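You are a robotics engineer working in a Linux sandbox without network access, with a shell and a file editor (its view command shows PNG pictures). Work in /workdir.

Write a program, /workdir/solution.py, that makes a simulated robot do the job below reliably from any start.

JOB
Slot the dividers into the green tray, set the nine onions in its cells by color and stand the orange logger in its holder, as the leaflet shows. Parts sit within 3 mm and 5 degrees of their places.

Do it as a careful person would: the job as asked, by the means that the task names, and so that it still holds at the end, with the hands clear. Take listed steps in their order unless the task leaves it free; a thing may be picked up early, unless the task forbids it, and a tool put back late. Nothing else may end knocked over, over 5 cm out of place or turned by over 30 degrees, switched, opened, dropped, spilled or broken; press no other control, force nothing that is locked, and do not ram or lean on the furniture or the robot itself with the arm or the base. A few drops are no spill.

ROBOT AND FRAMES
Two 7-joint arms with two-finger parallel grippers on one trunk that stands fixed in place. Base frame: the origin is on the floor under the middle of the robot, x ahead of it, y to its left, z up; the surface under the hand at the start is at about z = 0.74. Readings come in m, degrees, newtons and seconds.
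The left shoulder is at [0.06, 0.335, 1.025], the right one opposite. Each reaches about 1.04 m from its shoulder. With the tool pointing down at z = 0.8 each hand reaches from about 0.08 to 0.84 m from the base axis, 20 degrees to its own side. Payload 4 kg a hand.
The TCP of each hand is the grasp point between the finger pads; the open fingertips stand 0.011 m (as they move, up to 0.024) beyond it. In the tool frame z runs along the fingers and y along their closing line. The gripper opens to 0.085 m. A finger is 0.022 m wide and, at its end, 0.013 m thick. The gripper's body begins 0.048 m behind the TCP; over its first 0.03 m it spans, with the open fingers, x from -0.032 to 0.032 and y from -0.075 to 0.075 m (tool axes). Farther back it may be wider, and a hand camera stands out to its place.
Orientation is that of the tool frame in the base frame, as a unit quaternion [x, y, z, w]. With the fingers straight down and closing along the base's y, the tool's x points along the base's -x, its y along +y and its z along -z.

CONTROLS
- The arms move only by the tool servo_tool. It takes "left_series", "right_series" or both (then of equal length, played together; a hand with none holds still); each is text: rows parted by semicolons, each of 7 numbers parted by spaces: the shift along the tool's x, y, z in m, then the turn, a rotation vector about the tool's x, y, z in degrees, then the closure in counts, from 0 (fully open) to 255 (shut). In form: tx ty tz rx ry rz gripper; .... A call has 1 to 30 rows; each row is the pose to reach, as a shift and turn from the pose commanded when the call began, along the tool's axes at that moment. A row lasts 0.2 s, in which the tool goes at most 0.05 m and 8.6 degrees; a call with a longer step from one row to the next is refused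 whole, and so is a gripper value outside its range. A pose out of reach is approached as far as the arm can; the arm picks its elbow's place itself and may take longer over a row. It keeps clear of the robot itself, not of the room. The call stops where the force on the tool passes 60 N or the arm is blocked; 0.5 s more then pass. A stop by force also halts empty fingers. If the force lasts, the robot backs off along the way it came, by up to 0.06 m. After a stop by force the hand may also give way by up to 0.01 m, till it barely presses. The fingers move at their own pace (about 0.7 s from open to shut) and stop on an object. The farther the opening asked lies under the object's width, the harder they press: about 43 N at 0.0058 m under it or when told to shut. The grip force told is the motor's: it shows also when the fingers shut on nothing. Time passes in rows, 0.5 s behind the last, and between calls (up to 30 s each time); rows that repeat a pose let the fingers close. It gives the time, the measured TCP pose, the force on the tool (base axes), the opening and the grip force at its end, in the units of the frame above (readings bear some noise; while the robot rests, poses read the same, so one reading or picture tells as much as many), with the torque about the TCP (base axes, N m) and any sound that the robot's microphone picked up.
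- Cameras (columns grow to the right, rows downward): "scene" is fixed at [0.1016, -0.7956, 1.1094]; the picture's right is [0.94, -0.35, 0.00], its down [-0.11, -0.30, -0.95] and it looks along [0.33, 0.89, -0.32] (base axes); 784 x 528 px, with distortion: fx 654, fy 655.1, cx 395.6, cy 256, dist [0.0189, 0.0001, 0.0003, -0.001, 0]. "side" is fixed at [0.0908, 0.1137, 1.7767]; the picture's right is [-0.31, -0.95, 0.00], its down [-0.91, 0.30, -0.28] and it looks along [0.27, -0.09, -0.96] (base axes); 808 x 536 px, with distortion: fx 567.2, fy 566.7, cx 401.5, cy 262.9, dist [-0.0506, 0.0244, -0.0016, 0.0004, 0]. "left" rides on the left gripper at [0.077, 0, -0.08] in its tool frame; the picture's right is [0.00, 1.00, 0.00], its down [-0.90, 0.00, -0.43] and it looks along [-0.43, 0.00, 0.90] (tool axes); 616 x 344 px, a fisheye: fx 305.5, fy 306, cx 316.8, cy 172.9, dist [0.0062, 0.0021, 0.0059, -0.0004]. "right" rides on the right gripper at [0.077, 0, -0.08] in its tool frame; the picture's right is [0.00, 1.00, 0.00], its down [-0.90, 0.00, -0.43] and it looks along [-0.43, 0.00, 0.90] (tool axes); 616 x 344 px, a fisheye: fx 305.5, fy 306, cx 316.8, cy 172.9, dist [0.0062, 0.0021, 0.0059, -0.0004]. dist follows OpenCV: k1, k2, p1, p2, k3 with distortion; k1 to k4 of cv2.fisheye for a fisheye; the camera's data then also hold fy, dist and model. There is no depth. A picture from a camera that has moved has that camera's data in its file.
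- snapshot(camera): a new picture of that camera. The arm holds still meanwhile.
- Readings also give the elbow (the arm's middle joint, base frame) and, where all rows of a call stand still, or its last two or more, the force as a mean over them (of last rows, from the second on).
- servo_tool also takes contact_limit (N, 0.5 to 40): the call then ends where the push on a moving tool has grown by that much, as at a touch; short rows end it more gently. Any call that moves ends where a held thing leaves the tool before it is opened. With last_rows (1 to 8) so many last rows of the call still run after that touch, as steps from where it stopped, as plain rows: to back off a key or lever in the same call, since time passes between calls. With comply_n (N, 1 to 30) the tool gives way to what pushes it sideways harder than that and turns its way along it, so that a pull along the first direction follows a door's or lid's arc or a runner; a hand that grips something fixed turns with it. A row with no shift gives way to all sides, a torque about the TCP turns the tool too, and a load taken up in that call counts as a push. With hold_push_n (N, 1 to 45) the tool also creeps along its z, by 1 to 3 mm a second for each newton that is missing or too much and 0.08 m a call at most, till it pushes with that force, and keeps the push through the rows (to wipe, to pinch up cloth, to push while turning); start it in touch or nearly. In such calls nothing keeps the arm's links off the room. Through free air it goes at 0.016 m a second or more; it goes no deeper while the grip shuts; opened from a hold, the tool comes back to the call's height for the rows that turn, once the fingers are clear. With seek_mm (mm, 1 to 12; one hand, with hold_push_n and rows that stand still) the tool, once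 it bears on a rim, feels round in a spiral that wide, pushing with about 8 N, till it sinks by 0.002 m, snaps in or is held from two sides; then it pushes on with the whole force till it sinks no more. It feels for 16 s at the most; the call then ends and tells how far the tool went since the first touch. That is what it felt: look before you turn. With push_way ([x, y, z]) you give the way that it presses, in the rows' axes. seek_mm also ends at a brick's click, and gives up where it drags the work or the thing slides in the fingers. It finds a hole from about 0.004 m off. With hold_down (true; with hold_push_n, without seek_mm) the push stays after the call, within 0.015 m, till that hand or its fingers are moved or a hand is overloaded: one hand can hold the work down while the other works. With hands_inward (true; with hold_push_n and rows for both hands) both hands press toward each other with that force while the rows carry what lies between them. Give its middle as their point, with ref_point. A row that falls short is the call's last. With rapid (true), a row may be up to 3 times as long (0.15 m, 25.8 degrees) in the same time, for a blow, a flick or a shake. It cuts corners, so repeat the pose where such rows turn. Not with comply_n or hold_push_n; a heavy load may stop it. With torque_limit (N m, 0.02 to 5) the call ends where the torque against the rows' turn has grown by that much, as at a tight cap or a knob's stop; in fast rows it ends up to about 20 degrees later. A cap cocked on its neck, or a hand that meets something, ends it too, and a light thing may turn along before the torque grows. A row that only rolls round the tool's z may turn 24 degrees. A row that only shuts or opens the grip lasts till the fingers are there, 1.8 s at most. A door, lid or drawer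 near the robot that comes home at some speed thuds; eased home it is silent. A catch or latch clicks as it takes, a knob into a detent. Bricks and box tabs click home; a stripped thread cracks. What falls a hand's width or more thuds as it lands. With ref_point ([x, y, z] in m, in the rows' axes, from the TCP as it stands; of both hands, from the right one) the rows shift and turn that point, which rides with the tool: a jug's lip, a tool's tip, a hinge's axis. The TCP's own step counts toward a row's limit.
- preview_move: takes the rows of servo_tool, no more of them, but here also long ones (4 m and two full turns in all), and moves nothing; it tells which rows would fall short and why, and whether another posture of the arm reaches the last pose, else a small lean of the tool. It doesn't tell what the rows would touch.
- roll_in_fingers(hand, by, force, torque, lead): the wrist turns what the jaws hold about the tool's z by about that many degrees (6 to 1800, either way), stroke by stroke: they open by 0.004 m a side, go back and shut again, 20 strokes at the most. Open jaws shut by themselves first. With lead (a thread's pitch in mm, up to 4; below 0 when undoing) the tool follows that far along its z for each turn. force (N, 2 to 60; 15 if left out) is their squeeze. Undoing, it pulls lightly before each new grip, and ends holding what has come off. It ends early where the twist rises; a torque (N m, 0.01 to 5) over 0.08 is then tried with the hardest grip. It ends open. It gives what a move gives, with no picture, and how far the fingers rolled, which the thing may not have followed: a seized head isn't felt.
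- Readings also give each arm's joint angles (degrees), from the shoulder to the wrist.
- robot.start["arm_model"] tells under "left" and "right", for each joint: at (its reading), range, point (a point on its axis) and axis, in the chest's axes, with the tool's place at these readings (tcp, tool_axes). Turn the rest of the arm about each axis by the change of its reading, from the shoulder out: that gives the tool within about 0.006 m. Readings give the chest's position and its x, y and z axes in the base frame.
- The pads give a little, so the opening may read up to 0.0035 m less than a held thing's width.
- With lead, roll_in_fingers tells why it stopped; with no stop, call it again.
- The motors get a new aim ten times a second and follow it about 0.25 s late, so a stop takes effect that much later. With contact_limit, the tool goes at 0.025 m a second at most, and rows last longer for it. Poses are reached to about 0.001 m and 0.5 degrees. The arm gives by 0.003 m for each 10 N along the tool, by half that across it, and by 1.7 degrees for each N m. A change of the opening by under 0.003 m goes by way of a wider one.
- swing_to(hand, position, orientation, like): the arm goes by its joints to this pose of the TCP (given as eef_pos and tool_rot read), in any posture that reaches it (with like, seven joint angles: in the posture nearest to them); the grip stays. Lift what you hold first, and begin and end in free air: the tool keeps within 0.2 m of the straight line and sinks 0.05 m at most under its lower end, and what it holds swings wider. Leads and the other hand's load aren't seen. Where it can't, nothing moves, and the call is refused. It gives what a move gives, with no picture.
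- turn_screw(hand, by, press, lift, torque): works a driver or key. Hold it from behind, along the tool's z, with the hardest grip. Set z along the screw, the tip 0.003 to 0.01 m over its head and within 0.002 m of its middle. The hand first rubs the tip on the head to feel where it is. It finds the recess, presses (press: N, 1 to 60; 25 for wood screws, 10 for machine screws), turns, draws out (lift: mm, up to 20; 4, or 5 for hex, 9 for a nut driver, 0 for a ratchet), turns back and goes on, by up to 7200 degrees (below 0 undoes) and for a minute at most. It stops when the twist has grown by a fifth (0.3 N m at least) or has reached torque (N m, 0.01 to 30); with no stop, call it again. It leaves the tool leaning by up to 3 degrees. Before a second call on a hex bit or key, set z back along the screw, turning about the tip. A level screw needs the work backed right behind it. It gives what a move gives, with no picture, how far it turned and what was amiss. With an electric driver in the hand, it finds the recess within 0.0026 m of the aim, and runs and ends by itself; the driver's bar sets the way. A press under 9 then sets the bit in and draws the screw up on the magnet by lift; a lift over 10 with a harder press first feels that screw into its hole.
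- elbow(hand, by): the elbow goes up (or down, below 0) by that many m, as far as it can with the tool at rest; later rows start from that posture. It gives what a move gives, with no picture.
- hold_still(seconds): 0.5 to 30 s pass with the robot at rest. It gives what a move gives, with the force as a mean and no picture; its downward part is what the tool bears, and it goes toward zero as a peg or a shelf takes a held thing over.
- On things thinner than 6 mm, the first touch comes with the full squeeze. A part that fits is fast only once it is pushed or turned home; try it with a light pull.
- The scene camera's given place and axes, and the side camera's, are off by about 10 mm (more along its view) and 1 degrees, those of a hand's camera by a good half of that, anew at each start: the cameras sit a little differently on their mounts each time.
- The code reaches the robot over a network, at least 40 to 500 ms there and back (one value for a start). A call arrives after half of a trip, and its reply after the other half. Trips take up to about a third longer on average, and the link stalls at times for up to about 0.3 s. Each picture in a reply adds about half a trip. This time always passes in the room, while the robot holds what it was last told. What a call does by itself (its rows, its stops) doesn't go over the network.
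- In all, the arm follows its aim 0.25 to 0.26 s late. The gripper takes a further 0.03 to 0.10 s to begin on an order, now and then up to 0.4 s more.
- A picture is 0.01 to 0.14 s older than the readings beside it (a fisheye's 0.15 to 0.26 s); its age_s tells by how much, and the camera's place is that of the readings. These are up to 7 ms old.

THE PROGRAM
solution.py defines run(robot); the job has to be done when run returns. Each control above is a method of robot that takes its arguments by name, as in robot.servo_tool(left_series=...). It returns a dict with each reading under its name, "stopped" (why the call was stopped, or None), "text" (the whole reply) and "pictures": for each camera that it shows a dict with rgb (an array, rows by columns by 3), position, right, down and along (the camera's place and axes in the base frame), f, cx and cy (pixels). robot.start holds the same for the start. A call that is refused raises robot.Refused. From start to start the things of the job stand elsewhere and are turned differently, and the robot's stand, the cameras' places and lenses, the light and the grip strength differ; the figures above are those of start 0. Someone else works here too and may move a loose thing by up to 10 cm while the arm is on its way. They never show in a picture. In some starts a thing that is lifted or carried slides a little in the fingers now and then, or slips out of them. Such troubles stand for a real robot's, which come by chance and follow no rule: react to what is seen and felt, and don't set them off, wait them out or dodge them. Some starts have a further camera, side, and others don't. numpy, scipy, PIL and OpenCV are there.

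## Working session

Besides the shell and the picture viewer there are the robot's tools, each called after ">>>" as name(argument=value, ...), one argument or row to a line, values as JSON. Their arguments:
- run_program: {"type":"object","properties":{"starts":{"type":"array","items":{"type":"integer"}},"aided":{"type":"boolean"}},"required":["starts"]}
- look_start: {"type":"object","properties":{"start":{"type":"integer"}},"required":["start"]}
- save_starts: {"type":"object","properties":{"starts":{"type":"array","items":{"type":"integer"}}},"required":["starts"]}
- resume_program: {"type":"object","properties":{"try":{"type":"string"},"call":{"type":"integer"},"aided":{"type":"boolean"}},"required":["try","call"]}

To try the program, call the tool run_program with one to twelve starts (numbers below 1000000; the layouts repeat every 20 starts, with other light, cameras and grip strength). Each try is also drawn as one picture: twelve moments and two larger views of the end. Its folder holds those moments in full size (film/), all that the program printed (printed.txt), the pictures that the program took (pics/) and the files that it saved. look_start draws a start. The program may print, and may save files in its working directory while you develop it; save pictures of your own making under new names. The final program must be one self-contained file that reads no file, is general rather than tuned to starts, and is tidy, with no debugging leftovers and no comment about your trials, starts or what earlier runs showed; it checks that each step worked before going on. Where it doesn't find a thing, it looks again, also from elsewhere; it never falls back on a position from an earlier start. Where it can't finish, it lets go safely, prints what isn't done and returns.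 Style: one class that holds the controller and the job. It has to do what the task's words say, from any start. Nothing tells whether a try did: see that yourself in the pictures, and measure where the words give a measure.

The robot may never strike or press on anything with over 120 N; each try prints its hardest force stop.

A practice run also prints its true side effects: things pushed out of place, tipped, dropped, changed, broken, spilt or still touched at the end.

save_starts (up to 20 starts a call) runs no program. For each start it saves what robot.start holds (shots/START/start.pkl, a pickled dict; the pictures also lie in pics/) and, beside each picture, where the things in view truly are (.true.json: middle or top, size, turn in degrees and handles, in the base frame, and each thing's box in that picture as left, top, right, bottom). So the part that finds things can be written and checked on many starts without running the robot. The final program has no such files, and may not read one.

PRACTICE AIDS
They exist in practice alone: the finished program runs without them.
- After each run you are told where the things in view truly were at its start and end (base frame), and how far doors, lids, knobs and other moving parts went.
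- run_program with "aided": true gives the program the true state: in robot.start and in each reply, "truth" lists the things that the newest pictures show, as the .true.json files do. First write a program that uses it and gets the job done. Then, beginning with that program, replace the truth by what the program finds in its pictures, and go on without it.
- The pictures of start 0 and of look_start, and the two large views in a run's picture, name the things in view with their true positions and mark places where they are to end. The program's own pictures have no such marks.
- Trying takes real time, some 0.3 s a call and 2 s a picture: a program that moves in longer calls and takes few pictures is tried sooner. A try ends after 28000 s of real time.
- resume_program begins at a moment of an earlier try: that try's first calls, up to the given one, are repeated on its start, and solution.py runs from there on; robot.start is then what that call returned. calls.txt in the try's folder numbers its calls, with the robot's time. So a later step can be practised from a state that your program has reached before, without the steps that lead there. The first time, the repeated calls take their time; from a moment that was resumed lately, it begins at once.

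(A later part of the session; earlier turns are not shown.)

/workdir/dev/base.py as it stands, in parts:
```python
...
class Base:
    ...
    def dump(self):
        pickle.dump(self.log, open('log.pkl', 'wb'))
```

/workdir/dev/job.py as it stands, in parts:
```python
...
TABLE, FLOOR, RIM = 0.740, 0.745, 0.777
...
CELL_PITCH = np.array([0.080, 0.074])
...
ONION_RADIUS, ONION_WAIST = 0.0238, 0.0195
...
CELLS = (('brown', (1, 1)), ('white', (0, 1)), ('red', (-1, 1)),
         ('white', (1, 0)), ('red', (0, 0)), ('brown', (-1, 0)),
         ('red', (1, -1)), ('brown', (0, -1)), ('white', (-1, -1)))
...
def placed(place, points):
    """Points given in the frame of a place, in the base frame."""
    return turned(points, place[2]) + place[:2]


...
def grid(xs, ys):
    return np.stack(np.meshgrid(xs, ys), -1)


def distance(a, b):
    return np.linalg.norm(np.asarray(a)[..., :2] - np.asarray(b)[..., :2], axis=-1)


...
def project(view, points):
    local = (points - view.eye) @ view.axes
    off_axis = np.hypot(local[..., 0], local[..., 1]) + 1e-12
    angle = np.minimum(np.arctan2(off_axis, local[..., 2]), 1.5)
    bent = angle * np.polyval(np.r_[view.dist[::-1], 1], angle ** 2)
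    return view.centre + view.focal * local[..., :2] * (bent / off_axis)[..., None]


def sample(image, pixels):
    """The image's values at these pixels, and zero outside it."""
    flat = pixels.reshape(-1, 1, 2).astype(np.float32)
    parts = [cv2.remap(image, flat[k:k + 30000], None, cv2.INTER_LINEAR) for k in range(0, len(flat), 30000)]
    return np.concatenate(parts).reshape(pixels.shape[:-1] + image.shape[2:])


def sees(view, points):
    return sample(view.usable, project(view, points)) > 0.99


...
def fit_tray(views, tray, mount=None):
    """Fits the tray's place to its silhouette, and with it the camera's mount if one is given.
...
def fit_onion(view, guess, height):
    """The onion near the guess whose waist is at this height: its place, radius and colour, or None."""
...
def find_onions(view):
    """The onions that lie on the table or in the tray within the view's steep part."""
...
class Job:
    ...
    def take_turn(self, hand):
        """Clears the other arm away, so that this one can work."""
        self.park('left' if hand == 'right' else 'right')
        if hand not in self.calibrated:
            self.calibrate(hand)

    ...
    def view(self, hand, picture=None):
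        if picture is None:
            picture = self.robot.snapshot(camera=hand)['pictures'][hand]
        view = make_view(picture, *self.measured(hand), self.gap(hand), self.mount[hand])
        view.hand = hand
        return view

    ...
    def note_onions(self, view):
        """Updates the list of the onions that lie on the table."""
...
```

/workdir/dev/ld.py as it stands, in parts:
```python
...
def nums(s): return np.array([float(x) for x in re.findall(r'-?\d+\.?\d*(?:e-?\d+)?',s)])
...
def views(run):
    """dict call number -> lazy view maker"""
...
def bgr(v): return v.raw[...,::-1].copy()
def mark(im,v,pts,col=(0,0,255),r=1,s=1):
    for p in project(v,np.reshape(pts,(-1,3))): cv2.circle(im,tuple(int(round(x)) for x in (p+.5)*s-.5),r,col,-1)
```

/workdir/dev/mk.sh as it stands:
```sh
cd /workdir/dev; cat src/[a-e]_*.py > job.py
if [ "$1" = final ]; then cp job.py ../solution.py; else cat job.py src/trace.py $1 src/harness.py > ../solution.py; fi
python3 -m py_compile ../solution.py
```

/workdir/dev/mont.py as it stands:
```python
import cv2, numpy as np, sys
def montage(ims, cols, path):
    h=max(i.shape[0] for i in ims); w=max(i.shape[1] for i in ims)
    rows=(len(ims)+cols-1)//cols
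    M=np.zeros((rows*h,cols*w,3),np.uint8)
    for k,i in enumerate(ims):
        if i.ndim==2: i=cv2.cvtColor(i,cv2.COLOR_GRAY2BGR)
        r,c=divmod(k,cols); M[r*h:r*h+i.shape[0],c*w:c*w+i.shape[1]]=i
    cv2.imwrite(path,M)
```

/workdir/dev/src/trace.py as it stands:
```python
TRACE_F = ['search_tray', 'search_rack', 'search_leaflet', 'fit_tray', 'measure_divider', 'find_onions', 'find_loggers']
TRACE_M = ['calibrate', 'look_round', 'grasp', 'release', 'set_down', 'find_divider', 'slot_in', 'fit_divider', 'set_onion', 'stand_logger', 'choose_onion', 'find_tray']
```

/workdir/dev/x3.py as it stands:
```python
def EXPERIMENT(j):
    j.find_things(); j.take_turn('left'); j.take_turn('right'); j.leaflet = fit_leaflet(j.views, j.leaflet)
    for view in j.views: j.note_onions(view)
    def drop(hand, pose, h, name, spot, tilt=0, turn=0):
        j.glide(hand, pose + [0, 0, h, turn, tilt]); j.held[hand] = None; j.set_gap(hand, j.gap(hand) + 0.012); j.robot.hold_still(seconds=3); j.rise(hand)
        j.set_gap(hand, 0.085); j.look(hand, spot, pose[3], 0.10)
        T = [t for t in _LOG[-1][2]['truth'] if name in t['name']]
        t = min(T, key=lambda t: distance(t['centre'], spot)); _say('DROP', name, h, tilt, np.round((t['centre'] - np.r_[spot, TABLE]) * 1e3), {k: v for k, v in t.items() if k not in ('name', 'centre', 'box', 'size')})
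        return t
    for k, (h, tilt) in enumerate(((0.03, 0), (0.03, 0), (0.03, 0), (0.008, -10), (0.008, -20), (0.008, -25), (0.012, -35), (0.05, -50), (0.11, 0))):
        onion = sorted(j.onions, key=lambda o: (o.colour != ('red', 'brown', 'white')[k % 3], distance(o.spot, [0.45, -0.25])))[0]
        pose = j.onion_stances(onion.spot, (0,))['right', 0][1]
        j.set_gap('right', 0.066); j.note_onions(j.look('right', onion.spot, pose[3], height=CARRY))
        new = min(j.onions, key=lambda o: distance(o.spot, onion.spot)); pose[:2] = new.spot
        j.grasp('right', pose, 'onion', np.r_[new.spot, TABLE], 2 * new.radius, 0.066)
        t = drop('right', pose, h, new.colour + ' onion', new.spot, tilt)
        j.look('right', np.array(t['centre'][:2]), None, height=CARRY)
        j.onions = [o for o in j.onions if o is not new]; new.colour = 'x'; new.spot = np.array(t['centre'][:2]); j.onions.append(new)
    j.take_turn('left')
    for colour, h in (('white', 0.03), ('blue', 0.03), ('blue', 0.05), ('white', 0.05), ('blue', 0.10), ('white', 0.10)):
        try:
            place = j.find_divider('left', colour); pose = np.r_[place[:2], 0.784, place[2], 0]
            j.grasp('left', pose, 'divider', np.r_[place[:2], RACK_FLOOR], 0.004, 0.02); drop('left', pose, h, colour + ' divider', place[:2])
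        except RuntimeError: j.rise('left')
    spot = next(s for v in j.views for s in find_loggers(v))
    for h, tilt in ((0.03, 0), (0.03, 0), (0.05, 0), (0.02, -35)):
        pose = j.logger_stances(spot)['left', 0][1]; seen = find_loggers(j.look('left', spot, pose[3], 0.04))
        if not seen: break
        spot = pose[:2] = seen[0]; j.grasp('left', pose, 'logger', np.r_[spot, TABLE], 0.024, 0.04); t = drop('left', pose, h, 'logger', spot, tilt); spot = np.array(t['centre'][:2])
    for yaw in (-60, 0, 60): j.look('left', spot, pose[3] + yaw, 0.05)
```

>>> run_program(
  starts=[12,17],
  aided=true,
)

```text
start 12: the program ran to its end; ended at 231 s after 122 calls; force stops 0; side effects: trial brown2 is still touched; picture: runs/012_start12/film.png
truly, at the start (base frame, m): trial tray middle [0.45, 0.041, 0.758], turned -88.0 degrees; white divider middle [0.473, 0.293, 0.766], turned 7.0 degrees; blue divider middle [0.464, 0.364, 0.766], turned 7.0 degrees; white divider middle [0.477, 0.257, 0.766], turned 7.0 degrees; blue divider middle [0.469, 0.329, 0.766], turned 7.0 degrees; humidity logger middle [0.651, 0.166, 0.769], turned 119.0 degrees; small white onion middle [0.426, -0.266, 0.761], turned 3.0 degrees; small brown onion middle [0.609, -0.229, 0.762], turned -98.0 degrees; small red onion middle [0.31, -0.156, 0.761], turned -42.0 degrees; small brown onion middle [0.557, -0.148, 0.762], turned -4.0 degrees; small red onion middle [0.495, -0.469, 0.761], turned -75.0 degrees; small white onion middle [0.516, -0.304, 0.761], turned 166.0 degrees; small red onion middle [0.436, -0.353, 0.761], turned -25.0 degrees; small white onion middle [0.404, -0.19, 0.761], turned 151.0 degrees; small brown onion middle [0.348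, -0.272, 0.762], turned 65.0 degrees; wooden comb stand middle [0.471, 0.311, 0.75], turned -83.0 degrees
truly, at the end (base frame, m): trial tray middle [0.45, 0.041, 0.758], turned -88.0 degrees; white divider middle [0.473, 0.293, 0.766], turned 7.0 degrees; blue divider middle [0.464, 0.364, 0.766], turned 7.0 degrees; white divider middle [0.477, 0.257, 0.766], turned 7.0 degrees; blue divider middle [0.469, 0.329, 0.766], turned 7.0 degrees; humidity logger middle [0.651, 0.166, 0.769], turned 119.0 degrees; small white onion middle [0.406, -0.277, 0.76], turned 33.0 degrees; small brown onion middle [0.609, -0.229, 0.762], turned -98.0 degrees; small red onion middle [0.31, -0.156, 0.761], turned -42.0 degrees; small brown onion middle [0.557, -0.148, 0.762], turned -4.0 degrees; small red onion middle [0.495, -0.469, 0.761], turned -75.0 degrees; small white onion middle [0.516, -0.304, 0.761], turned 166.0 degrees; small red onion middle [0.443, -0.349, 0.761], turned -24.0 degrees; small white onion middle [0.404, -0.19, 0.761], turned 151.0 degrees; small brown onion middle [0.341, -0.282, 0.811], turned 104.0 degrees; driver module middle [0.364, 0.571, 0.764], turned -90.0 degrees
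truly, parts that move: brown mailer left inner wall turns from 90 (shut) to 0 (open) degrees: 0 at the start, 0 to 0 on the way, 0 at the end
CRASH RuntimeError('the right arm could not finish a move') ['    ~~~~~~~^^^^^^^^^^^^^^^^^^^^^^^^^^^^^^^^^^^^', '  File "solution.py", line 612, in glide']
calls 123 secs 233 fails []

start 17: the program ran to its end; ended at 311 s after 160 calls; force stops 0; side effects: trial red1 is still touched; picture: runs/012_start17/film.png
truly, at the start (base frame, m): trial tray middle [0.45, 0.075, 0.758], turned -91.0 degrees; white divider middle [0.484, 0.305, 0.766], turned 6.0 degrees; blue divider middle [0.476, 0.376, 0.766], turned 6.0 degrees; white divider middle [0.488, 0.269, 0.766], turned 6.0 degrees; blue divider middle [0.48, 0.34, 0.766], turned 6.0 degrees; humidity logger middle [0.627, 0.196, 0.769], turned -143.0 degrees; small white onion middle [0.474, -0.236, 0.761], turned -122.0 degrees; small brown onion middle [0.564, -0.295, 0.762], turned -104.0 degrees; small red onion middle [0.383, -0.118, 0.761], turned 157.0 degrees; small brown onion middle [0.589, -0.116, 0.762], turned -13.0 degrees; small red onion middle [0.367, -0.298, 0.761], turned -99.0 degrees; small white onion middle [0.642, -0.21, 0.761], turned 172.0 degrees; small red onion middle [0.447, -0.374, 0.761], turned -83.0 degrees; small white onion middle [0.509, -0.112, 0.761], turned 157.0 degrees; small brown onion middle [0.381, -0.208, 0.762], turned -55.0 degrees; leaflet middle [0.765, 0.09, 0.873], turned -91.0 degrees
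truly, at the end (base frame, m): trial tray middle [0.45, 0.075, 0.758], turned -91.0 degrees; white divider middle [0.484, 0.305, 0.766], turned 6.0 degrees; blue divider middle [0.476, 0.376, 0.766], turned 6.0 degrees; white divider middle [0.488, 0.269, 0.766], turned 6.0 degrees; blue divider middle [0.48, 0.34, 0.766], turned 6.0 degrees; humidity logger middle [0.627, 0.196, 0.769], turned -143.0 degrees; small white onion middle [0.497, -0.23, 0.76], turned -118.0 degrees; small brown onion middle [0.564, -0.295, 0.762], turned -104.0 degrees; small red onion middle [0.383, -0.118, 0.761], turned 157.0 degrees; small brown onion middle [0.589, -0.116, 0.762], turned -13.0 degrees; small red onion middle [0.376, -0.276, 0.818], turned -136.0 degrees; small white onion middle [0.642, -0.21, 0.761], turned 172.0 degrees; small red onion middle [0.447, -0.374, 0.761], turned -83.0 degrees; small white onion middle [0.509, -0.112, 0.761], turned 157.0 degrees; small brown onion middle [0.383, -0.198, 0.762], turned -55.0 degrees; air nozzle middle [0.469, 0.621, 0.763], turned 180.0 degrees
truly, parts that move: brown mailer left inner wall turns from 90 (shut) to 0 (open) degrees: 0 at the start, 0 to 0 on the way, 0 at the end
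CRASH RuntimeError('the right arm could not finish a move') ['    ~~~~~~~^^^^^^^^^^^^^^^^^^^^^^^^^^^^^^^^^^^^', '  File "solution.py", line 612, in glide']
calls 161 secs 305 fails []
```

```bash
cd /workdir/dev; grep -h DROP ../runs/012*/trace.txt | cut -c6-150 | sed "s/'foot_top_z.*//"
```

```text
red onion 0.03 0 [ 0.  2. 21.] {'yaw': -24.0, 'tilt': 0, 
brown onion 0.03 0 [-10. -10.  21.] {'yaw': 93.0, 'tilt': 44, 
white onion 0.03 0 [-20. -11.  20.] {'yaw': 33.0, 'tilt': 46, 
red onion 0.008 -10 [ 7.  2. 21.] {'yaw': -24.0, 'tilt': 0, 
red onion 0.03 0 [ 8. 21. 21.] {'yaw': -110.0, 'tilt': 45, 
brown onion 0.03 0 [-6.  4. 22.] {'yaw': -54.0, 'tilt': 0, 
white onion 0.03 0 [13. 10. 20.] {'yaw': -98.0, 'tilt': 46, 
red onion 0.008 -10 [ 1.  1. 21.] {'yaw': -131.0, 'tilt': 41, 
brown onion 0.008 -20 [10.  7. 22.] {'yaw': -55.0, 'tilt': 0, 
white onion 0.008 -25 [10. -3. 20.] {'yaw': -118.0, 'tilt': 42, 
```

```bash
cd /workdir/dev; python3 - <<'EOF'
import pickle
for s in (12,17):
    L=pickle.load(open('/workdir/runs/012_start%d/log.pkl'%s,'rb'))
    n,k,r=L[-1]; print(k['right_series'][-200:]); print({a:b for a,b in r.items() if a.startswith('right') or a=='stopped'}); print(L[-2][2]['right_joint angles'],L[-2][2]['right_eef_pos'], r['text'][-500:])
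print(L[0][2]['arm_model']['right']['range'])
EOF
```

```text
2822 0.009069 255; 0.000029 0.000055 0.089796 -0.031892 18.179185 0.008075 255; 0.000029 0.000059 0.098750 -0.032045 19.997367 0.007574 255; 0.000029 0.000059 0.098750 -0.032045 19.997367 0.007574 255
{'stopped': None, 'right_eef_pos': [0.3376, -0.2827, 0.8228], 'right_tool_rot': [0.991, 0.086, 0.102, -0.01], 'right_wrist_force': [-0.2, 0.4, -0.2], 'right_moment': [-0.03, -0.01, 0.0], 'right_finger_gap': 0.0469, 'right_gripper_force': 34.4, 'right_joint angles': [1.8, 17.9, -9.0, 145.1, 26.0, 6.1, -25.8], 'right_elbow': [0.1861, -0.3313, 1.4258], 'right hand out of reach, approached as far as the arm can': 'row 4 (row 4: joint 4 at its end (1 is at the shoulder); short by 0.015 m and 3.0 degrees)', "right joints allow a turn about the tool's z of": [190.0, -260.0]}
[-9.1, 13.0, -21.4, 129.1, 7.2, 38.9, -7.3] [0.3373, -0.2827, 0.8819] _moment: [-0.03, -0.01, 0.0]
right_finger_gap: 0.0469
right_gripper_force: 34.4
right_joint angles: [1.8, 17.9, -9.0, 145.1, 26.0, 6.1, -25.8]
right_elbow: [0.1861, -0.3313, 1.4258]
right hand out of reach, approached as far as the arm can: row 4 (row 4: joint 4 at its end (1 is at the shoulder); short by 0.015 m and 3.0 degrees)
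right joints allow a turn about the tool's z of: [190.0, -260.0]
chest position: [-0.0, -0.0001, 1.0248]
chest axes: [[1.0, 0.0, 0.0], [0.0, 1.0, 0.0], [0.0, 0.0, 1.0]]
.015689 255; -0.000014 -0.000033 0.087526 -0.020006 32.404786 0.014861 255; -0.000014 -0.000031 0.094526 -0.020383 34.997378 0.014437 255; -0.000014 -0.000031 0.094526 -0.020383 34.997378 0.014437 255
{'stopped': None, 'right_eef_pos': [0.3721, -0.2784, 0.8305], 'right_tool_rot': [0.973, 0.17, 0.155, -0.029], 'right_wrist_force': [1.3, 0.2, -0.8], 'right_moment': [0.01, -0.01, -0.01], 'right_finger_gap': 0.0458, 'right_gripper_force': 22.8, 'right_joint angles': [-6.0, 18.7, -12.9, 144.4, 60.0, -0.5, -45.7], 'right_elbow': [0.1905, -0.3507, 1.4231], 'right hand out of reach, approached as far as the arm can': 'row 4 (row 4: joint 4 at its end (1 is at the shoulder); short by 0.007 m and 2.0 degrees)', "right joints allow a turn about the tool's z of": [270.0, -250.0]}
[-30.7, 24.3, -51.8, 122.8, 27.1, 44.9, -18.3] [0.3724, -0.278, 0.8802] ment: [0.01, -0.01, -0.01]
right_finger_gap: 0.0458
right_gripper_force: 22.8
right_joint angles: [-6.0, 18.7, -12.9, 144.4, 60.0, -0.5, -45.7]
right_elbow: [0.1905, -0.3507, 1.4231]
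right hand out of reach, approached as far as the arm can: row 4 (row 4: joint 4 at its end (1 is at the shoulder); short by 0.007 m and 2.0 degrees)
right joints allow a turn about the tool's z of: [270.0, -250.0]
chest position: [0.0001, -0.0, 1.0249]
chest axes: [[1.0, 0.0, 0.0], [0.0, 1.0, 0.0], [0.0, 0.0, 1.0]]
[[-175.0, 175.0], [-126.0, 126.0], [-175.0, 175.0], [2.0, 145.0], [-175.0, 175.0], [-117.0, 117.0], [-175.0, 175.0]]
```

```bash
cd /workdir/dev; python3 - <<'EOF'
s=open('x3.py').read()
i=s.index("    for k, (h, tilt)"); j=s.index("    j.take_turn('left')\n    for colour")
s=s[:i]+s[j:]
s=s.replace("j.take_turn('left'); j.take_turn('right'); j.leaflet","j.take_turn('left'); j.leaflet").replace("    for view in j.views: j.note_onions(view)\n","")
s=s.replace("(('white', 0.03), ('blue', 0.03), ('blue', 0.05), ('white', 0.05), ('blue', 0.10), ('white', 0.10))","(('white', 0.03), ('blue', 0.03), ('white', 0.03), ('blue', 0.03), ('blue', 0.05), ('white', 0.05), ('blue', 0.10), ('white', 0.10), ('blue', 0.10), ('white', 0.10))")
s=s.replace("((0.03, 0), (0.03, 0), (0.05, 0), (0.02, -35))","((0.03, 0), (0.03, 0), (0.05, 0), (0.03, -25), (0.03, -25))")
open('x3.py','w').write(s)
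EOF
sh mk.sh x3.py
```

```text
(no output)
```

>>> run_program(
  starts=[12,17],
  aided=true,
)

```text
start 12: the program ran to its end; ended at 407 s after 242 calls; force stops 0; side effects: none; picture: runs/013_start12/film.png
truly, at the start (base frame, m): trial tray middle [0.45, 0.041, 0.758], turned -88.0 degrees; white divider middle [0.473, 0.293, 0.766], turned 7.0 degrees; blue divider middle [0.464, 0.364, 0.766], turned 7.0 degrees; white divider middle [0.477, 0.257, 0.766], turned 7.0 degrees; blue divider middle [0.469, 0.329, 0.766], turned 7.0 degrees; humidity logger middle [0.651, 0.166, 0.769], turned 119.0 degrees; small white onion middle [0.426, -0.266, 0.761], turned 3.0 degrees; small brown onion middle [0.609, -0.229, 0.762], turned -98.0 degrees; small red onion middle [0.31, -0.156, 0.761], turned -42.0 degrees; small brown onion middle [0.557, -0.148, 0.762], turned -4.0 degrees; small red onion middle [0.495, -0.469, 0.761], turned -75.0 degrees; small white onion middle [0.516, -0.304, 0.761], turned 166.0 degrees; small red onion middle [0.436, -0.353, 0.761], turned -25.0 degrees; small white onion middle [0.404, -0.19, 0.761], turned 151.0 degrees; small brown onion middle [0.348, -0.272, 0.762], turned 65.0 degrees; wooden comb stand middle [0.471, 0.311, 0.75], turned -83.0 degrees
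truly, at the end (base frame, m): trial tray middle [0.45, 0.041, 0.758], turned -88.0 degrees; white divider middle [0.473, 0.295, 0.766], turned 8.0 degrees; blue divider middle [0.462, 0.366, 0.766], turned 7.0 degrees; white divider middle [0.476, 0.259, 0.766], turned 8.0 degrees; blue divider middle [0.468, 0.33, 0.766], turned 8.0 degrees; humidity logger middle [0.68, 0.196, 0.752], turned 135.0 degrees; small white onion middle [0.426, -0.266, 0.761], turned 3.0 degrees; small brown onion middle [0.609, -0.229, 0.762], turned -98.0 degrees; small red onion middle [0.31, -0.156, 0.761], turned -42.0 degrees; small brown onion middle [0.557, -0.148, 0.762], turned -4.0 degrees; small red onion middle [0.495, -0.469, 0.761], turned -75.0 degrees; small white onion middle [0.516, -0.304, 0.761], turned 166.0 degrees; small red onion middle [0.436, -0.353, 0.761], turned -25.0 degrees; small white onion middle [0.404, -0.19, 0.761], turned 151.0 degrees; small brown onion middle [0.348, -0.272, 0.762], turned 65.0 degrees; leaflet middle [0.803, 0.018, 0.873], turned -93.0 degrees
truly, parts that move: brown mailer left inner wall turns from 90 (shut) to 0 (open) degrees: 0 at the start, 0 to 0 on the way, 0 at the end
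calls 243 secs 419 fails []

start 17: the program ran to its end; ended at 467 s after 256 calls; force stops 0; side effects: none; picture: runs/013_start17/film.png
truly, at the start (base frame, m): trial tray middle [0.45, 0.075, 0.758], turned -91.0 degrees; white divider middle [0.484, 0.305, 0.766], turned 6.0 degrees; blue divider middle [0.476, 0.376, 0.766], turned 6.0 degrees; white divider middle [0.488, 0.269, 0.766], turned 6.0 degrees; blue divider middle [0.48, 0.34, 0.766], turned 6.0 degrees; humidity logger middle [0.627, 0.196, 0.769], turned -143.0 degrees; small white onion middle [0.474, -0.236, 0.761], turned -122.0 degrees; small brown onion middle [0.564, -0.295, 0.762], turned -104.0 degrees; small red onion middle [0.383, -0.118, 0.761], turned 157.0 degrees; small brown onion middle [0.589, -0.116, 0.762], turned -13.0 degrees; small red onion middle [0.367, -0.298, 0.761], turned -99.0 degrees; small white onion middle [0.642, -0.21, 0.761], turned 172.0 degrees; small red onion middle [0.447, -0.374, 0.761], turned -83.0 degrees; small white onion middle [0.509, -0.112, 0.761], turned 157.0 degrees; small brown onion middle [0.381, -0.208, 0.762], turned -55.0 degrees; leaflet middle [0.765, 0.09, 0.873], turned -91.0 degrees
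truly, at the end (base frame, m): trial tray middle [0.45, 0.075, 0.758], turned -91.0 degrees; white divider middle [0.485, 0.302, 0.766], turned 6.0 degrees; blue divider middle [0.477, 0.373, 0.766], turned 6.0 degrees; white divider middle [0.49, 0.266, 0.766], turned 6.0 degrees; blue divider middle [0.481, 0.338, 0.766], turned 6.0 degrees; humidity logger middle [0.602, 0.235, 0.752], turned -146.0 degrees; small white onion middle [0.474, -0.236, 0.761], turned -122.0 degrees; small brown onion middle [0.564, -0.295, 0.762], turned -104.0 degrees; small red onion middle [0.383, -0.118, 0.761], turned 157.0 degrees; small brown onion middle [0.589, -0.116, 0.762], turned -13.0 degrees; small red onion middle [0.367, -0.298, 0.761], turned -99.0 degrees; small white onion middle [0.642, -0.21, 0.761], turned 172.0 degrees; small red onion middle [0.447, -0.374, 0.761], turned -83.0 degrees; small white onion middle [0.509, -0.112, 0.761], turned 157.0 degrees; small brown onion middle [0.381, -0.208, 0.762], turned -55.0 degrees; leaflet middle [0.765, 0.09, 0.873], turned -91.0 degrees
truly, parts that move: brown mailer left inner wall turns from 90 (shut) to 0 (open) degrees: 0 at the start, 0 to 0 on the way, 0 at the end
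calls 257 secs 464 fails []
```

```bash
cd /workdir/dev; grep -h DROP ../runs/013*/trace.txt | cut -c6-150 | sed "s/'foot_top_z.*//"; cat > t17.py <<'EOF'
from ld import *
ims=[]
for s in (12,17):
    o,get=views('013_start%d'%s); ns=list(o); ims+=[bgr(get(n)) for n in ns[-3:-1]]
montage(ims,2,'../view/a.png')
EOF
python3 t17.py
```

```text
white divider 0.03 0 [-1. -0. 26.] {'yaw': 7.0, 'tilt': 0, 
blue divider 0.03 0 [ 0.  0. 32.] {'yaw': 8.0, 'tilt': 8, 
white divider 0.03 0 [ 2.  1. 26.] {'yaw': 7.0, 'tilt': 0, 
blue divider 0.03 0 [-1.  0. 26.] {'yaw': 7.0, 'tilt': 0, 
blue divider 0.05 0 [-0. -1. 26.] {'yaw': 8.0, 'tilt': 0, 
white divider 0.05 0 [ 1. -0. 26.] {'yaw': 7.0, 'tilt': 0, 
blue divider 0.1 0 [ 0.  1. 26.] {'yaw': 8.0, 'tilt': 0, 
white divider 0.1 0 [ 0.  2. 26.] {'yaw': 8.0, 'tilt': 9, 
blue divider 0.1 0 [-0. -0. 26.] {'yaw': 8.0, 'tilt': 0, 
white divider 0.1 0 [-1. -1. 26.] {'yaw': 8.0, 'tilt': 0, 
logger 0.03 0 [-0. -1. 29.] {'yaw': 122.0, 'tilt': 0, 
logger 0.03 0 [31. 31. 12.] {'yaw': 135.0, 'tilt': 90, 
white divider 0.03 0 [ 1.  0. 26.] {'yaw': 6.0, 'tilt': 0, 
blue divider 0.03 0 [ 1.  1. 26.] {'yaw': 6.0, 'tilt': 0, 
white divider 0.03 0 [ 0. -1. 26.] {'yaw': 6.0, 'tilt': 0, 
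blue divider 0.03 0 [ 1. -1. 26.] {'yaw': 6.0, 'tilt': 0, 
blue divider 0.05 0 [ 1.  2. 26.] {'yaw': 6.0, 'tilt': 0, 
white divider 0.05 0 [ 1. -0. 26.] {'yaw': 6.0, 'tilt': 0, 
blue divider 0.1 0 [-0. -0. 26.] {'yaw': 6.0, 'tilt': 0, 
white divider 0.1 0 [ 2.  1. 26.] {'yaw': 6.0, 'tilt': 0, 
blue divider 0.1 0 [-0.  1. 26.] {'yaw': 6.0, 'tilt': 0, 
white divider 0.1 0 [-0.  0. 26.] {'yaw': 6.0, 'tilt': 0, 
logger 0.03 0 [ 0. -1. 29.] {'yaw': -149.0, 'tilt': 0, 
logger 0.03 0 [ 1.  0. 29.] {'yaw': -146.0, 'tilt': 0, 
logger 0.05 0 [-25.  40.  12.] {'yaw': -146.0, 'tilt': 90, 
```

View /workdir/view/a.png

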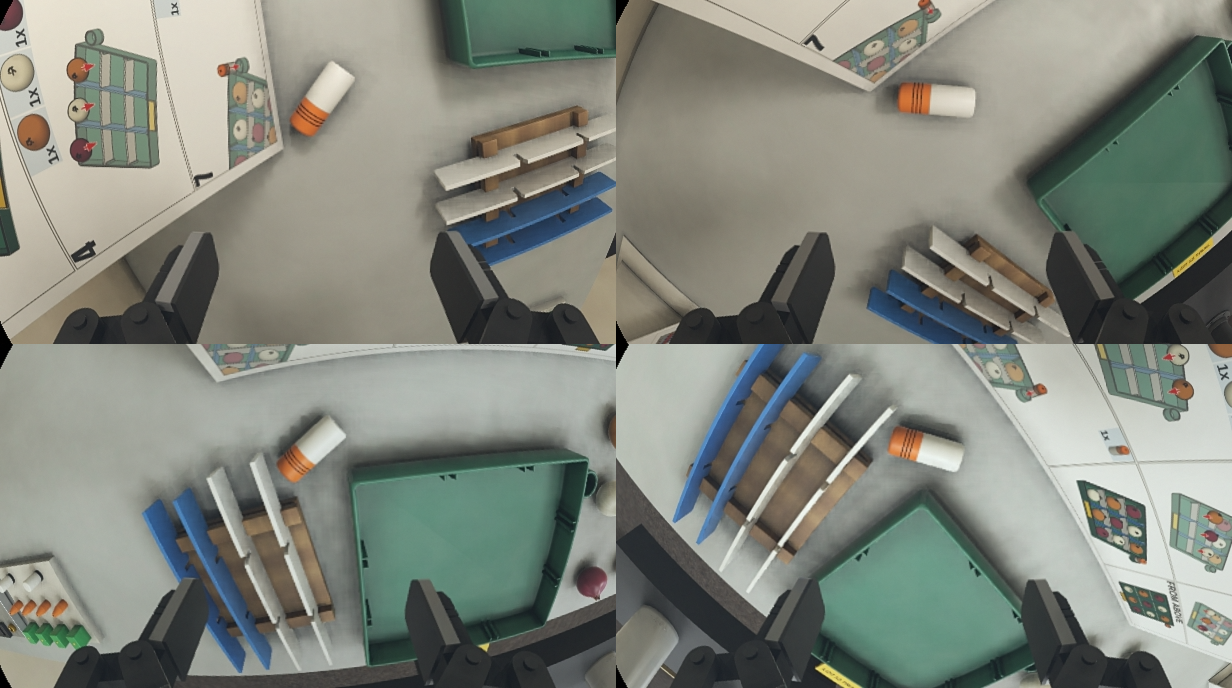

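```bash
cd /workdir/dev; cat > t18.py <<'EOF'
from ld import *
# collect steep onion sightings
S=[]
for d in sorted(glob.glob('/workdir/runs/00[89]_*'))+sorted(glob.glob('/workdir/runs/01[012]_*')):
    run=d.split('/')[-1]; o,get=views(run); exp=run[1]=='1'
    L=pickle.load(open(d+'/log.pkl','rb')) if exp else None
    for n in o:
        if exp and n>40 or ('find_onions' in o[n][3] and o[n][2][0][2]<.89):
            v=get(n)
            for on in find_onions(v):
                c=np.r_[on.spot,TABLE+ONION_WAIST]
                if distance(c,v.eye)<.55*(v.eye[2]-c[2]):
                    tilt=0
                    if exp:
                        T=[t for t in L[n][2]['truth'] if 'onion' in t['name'] and distance(t['centre'],c)<.01]
                        if not T: continue
                        tilt=T[0]['tilt']
                    S.append((run,n,c,on.colour,tilt,0))
        elif not exp and 'fit_tray([view]' in o[n][3] and n>130:
            v=get(n); tr=nums(o[n][3].split('->')[1])[:3]
            if len(tr)<3: continue
            for _,cell in CELLS:
                c=np.r_[placed(tr,cell*CELL_PITCH),FLOOR+ONION_WAIST]
                if distance(c,v.eye)<.4*(v.eye[2]-c[2]) and sees(v,c[None])[0]:
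                    on=fit_onion(v,c[:2],c[2])
                    if on: S.append((run,n,np.r_[on.spot,c[2]],on.colour,0,1+distance(on.spot,c)))
pickle.dump(S,open('onions.pkl','wb')); print(len(S),sum(s[4]>0 for s in S),sum(s[5]>0 for s in S), np.percentile([s[5]-1 for s in S if s[5]],[50,90,97,99,100]))
EOF
time python3 t18.py
```

```text
572 27 299 [0.001  0.0017 0.0021 0.0024 0.004 ]
real	2m52.392s
user	2m49.480s
sys	0m1.778s
```

```bash
cd /workdir/dev; cat > t19.py <<'EOF'
from ld import *
S=pickle.load(open('onions.pkl','rb')); G={}; C={}
out=[]
for run,n,c,col,tilt,cell in S:
    if run not in G: G[run]=views(run)[1]
    if (run,n) not in C: C={(run,n):G[run](n)}
    v=C[run,n]; p=project(v,c).astype(int); x0,y0=max(p[0]-70,0),max(p[1]-70,0)
    w=SimpleNamespace(rgb=v.rgb[y0:p[1]+70,x0:p[0]+70].copy(),usable=v.usable[y0:p[1]+70,x0:p[0]+70].copy(),eye=v.eye,axes=v.axes,dist=v.dist,focal=v.focal,centre=v.centre-[x0,y0])
    out.append((run,n,c,col,tilt,cell,w))
pickle.dump(out,open('onioncrops.pkl','wb'))
EOF
python3 t19.py; cat > t20.py <<'EOF'
from ld import *
S=pickle.load(open('onioncrops.pkl','rb'))
def tip_axis(view,centre,R):
    g=grid(np.arange(-.95,.951,.025),np.arange(-.95,.951,.025)).reshape(-1,2); g=g[np.linalg.norm(g,axis=1)<.93]
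    axes=np.c_[g,np.sqrt(1-(g**2).sum(1))]
    im=np.log(view.rgb+.1)
    k=sum(cv2.cornerMinEigenVal(np.ascontiguousarray(im[...,i]),3) for i in range(3))
    k=cv2.GaussianBlur(k,(0,0),2.0)*view.usable
    s=sample(k,project(view,centre+R*axes)); return axes[s.argmax()],s.max()
for R in (.024,.027,.030,.033):
    A=np.array([tip_axis(s[6],s[2],R)[0] for s in S]); t=np.degrees(np.arccos(A[:,2])); tt=np.array([s[4] for s in S]); col=np.array([s[3] for s in S]); cell=np.array([s[5] for s in S])>0
    print(R,[ (c,np.percentile(t[(tt==0)&(col==c)],[10,50,90,98]).round().tolist()) for c in ('red','white','brown')],'bad table/cell',((t>25)&(tt==0)&~cell).sum(),((t>25)&(tt==0)&cell).sum(),'tilted',np.sort(t[tt>0]).round().astype(int).tolist())
    if R==.027: keep=(A,t,tt)
A,t,tt=keep; ims=[]
for i in list(np.flatnonzero(tt>0)[::2][:12])+list(np.argsort(-t*(tt==0))[:24]):
    v=S[i][6]; im=cv2.resize((v.rgb*170).clip(0,255).astype(np.uint8)[...,::-1],None,fx=1,fy=1); mark(im,v,S[i][2]+.027*A[i],(255,0,0),2); cv2.putText(im,'%d %d'%(tt[i],t[i]),(2,12),0,.45,(0,0,255)); ims.append(im)
montage(ims,9,'../view/a.png')
EOF
python3 t20.py
```

```text
0.024 [('red', [21.0, 32.0, 45.0, 51.0]), ('white', [24.0, 27.0, 36.0, 47.0]), ('brown', [23.0, 28.0, 40.0, 50.0])] bad table/cell 176 228 tilted [5, 14, 16, 16, 16, 17, 17, 18, 19, 20, 23, 24, 24, 25, 25, 26, 26, 26, 27, 27, 27, 29, 29, 30, 32, 33, 37]
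0.027 [('red', [18.0, 26.0, 34.0, 37.0]), ('white', [20.0, 23.0, 32.0, 33.0]), ('brown', [19.0, 25.0, 33.0, 36.0])] bad table/cell 113 140 tilted [6, 12, 12, 13, 14, 14, 16, 16, 19, 19, 20, 20, 20, 22, 22, 23, 23, 24, 24, 24, 24, 24, 25, 26, 26, 27, 28]
0.03 [('red', [15.0, 22.0, 30.0, 31.0]), ('white', [16.0, 21.0, 30.0, 31.0]), ('brown', [16.0, 23.0, 30.0, 31.0])] bad table/cell 71 114 tilted [7, 9, 10, 10, 13, 14, 14, 16, 16, 16, 16, 16, 18, 20, 20, 20, 20, 21, 21, 21, 22, 22, 23, 23, 23, 24, 27]
0.033 [('red', [13.0, 20.0, 28.0, 29.0]), ('white', [13.0, 20.0, 28.0, 29.0]), ('brown', [13.0, 21.0, 28.0, 29.0])] bad table/cell 49 75 tilted [6, 8, 9, 9, 9, 12, 13, 14, 14, 14, 15, 16, 16, 17, 17, 17, 17, 18, 18, 20, 21, 22, 22, 22, 22, 25, 26]
```

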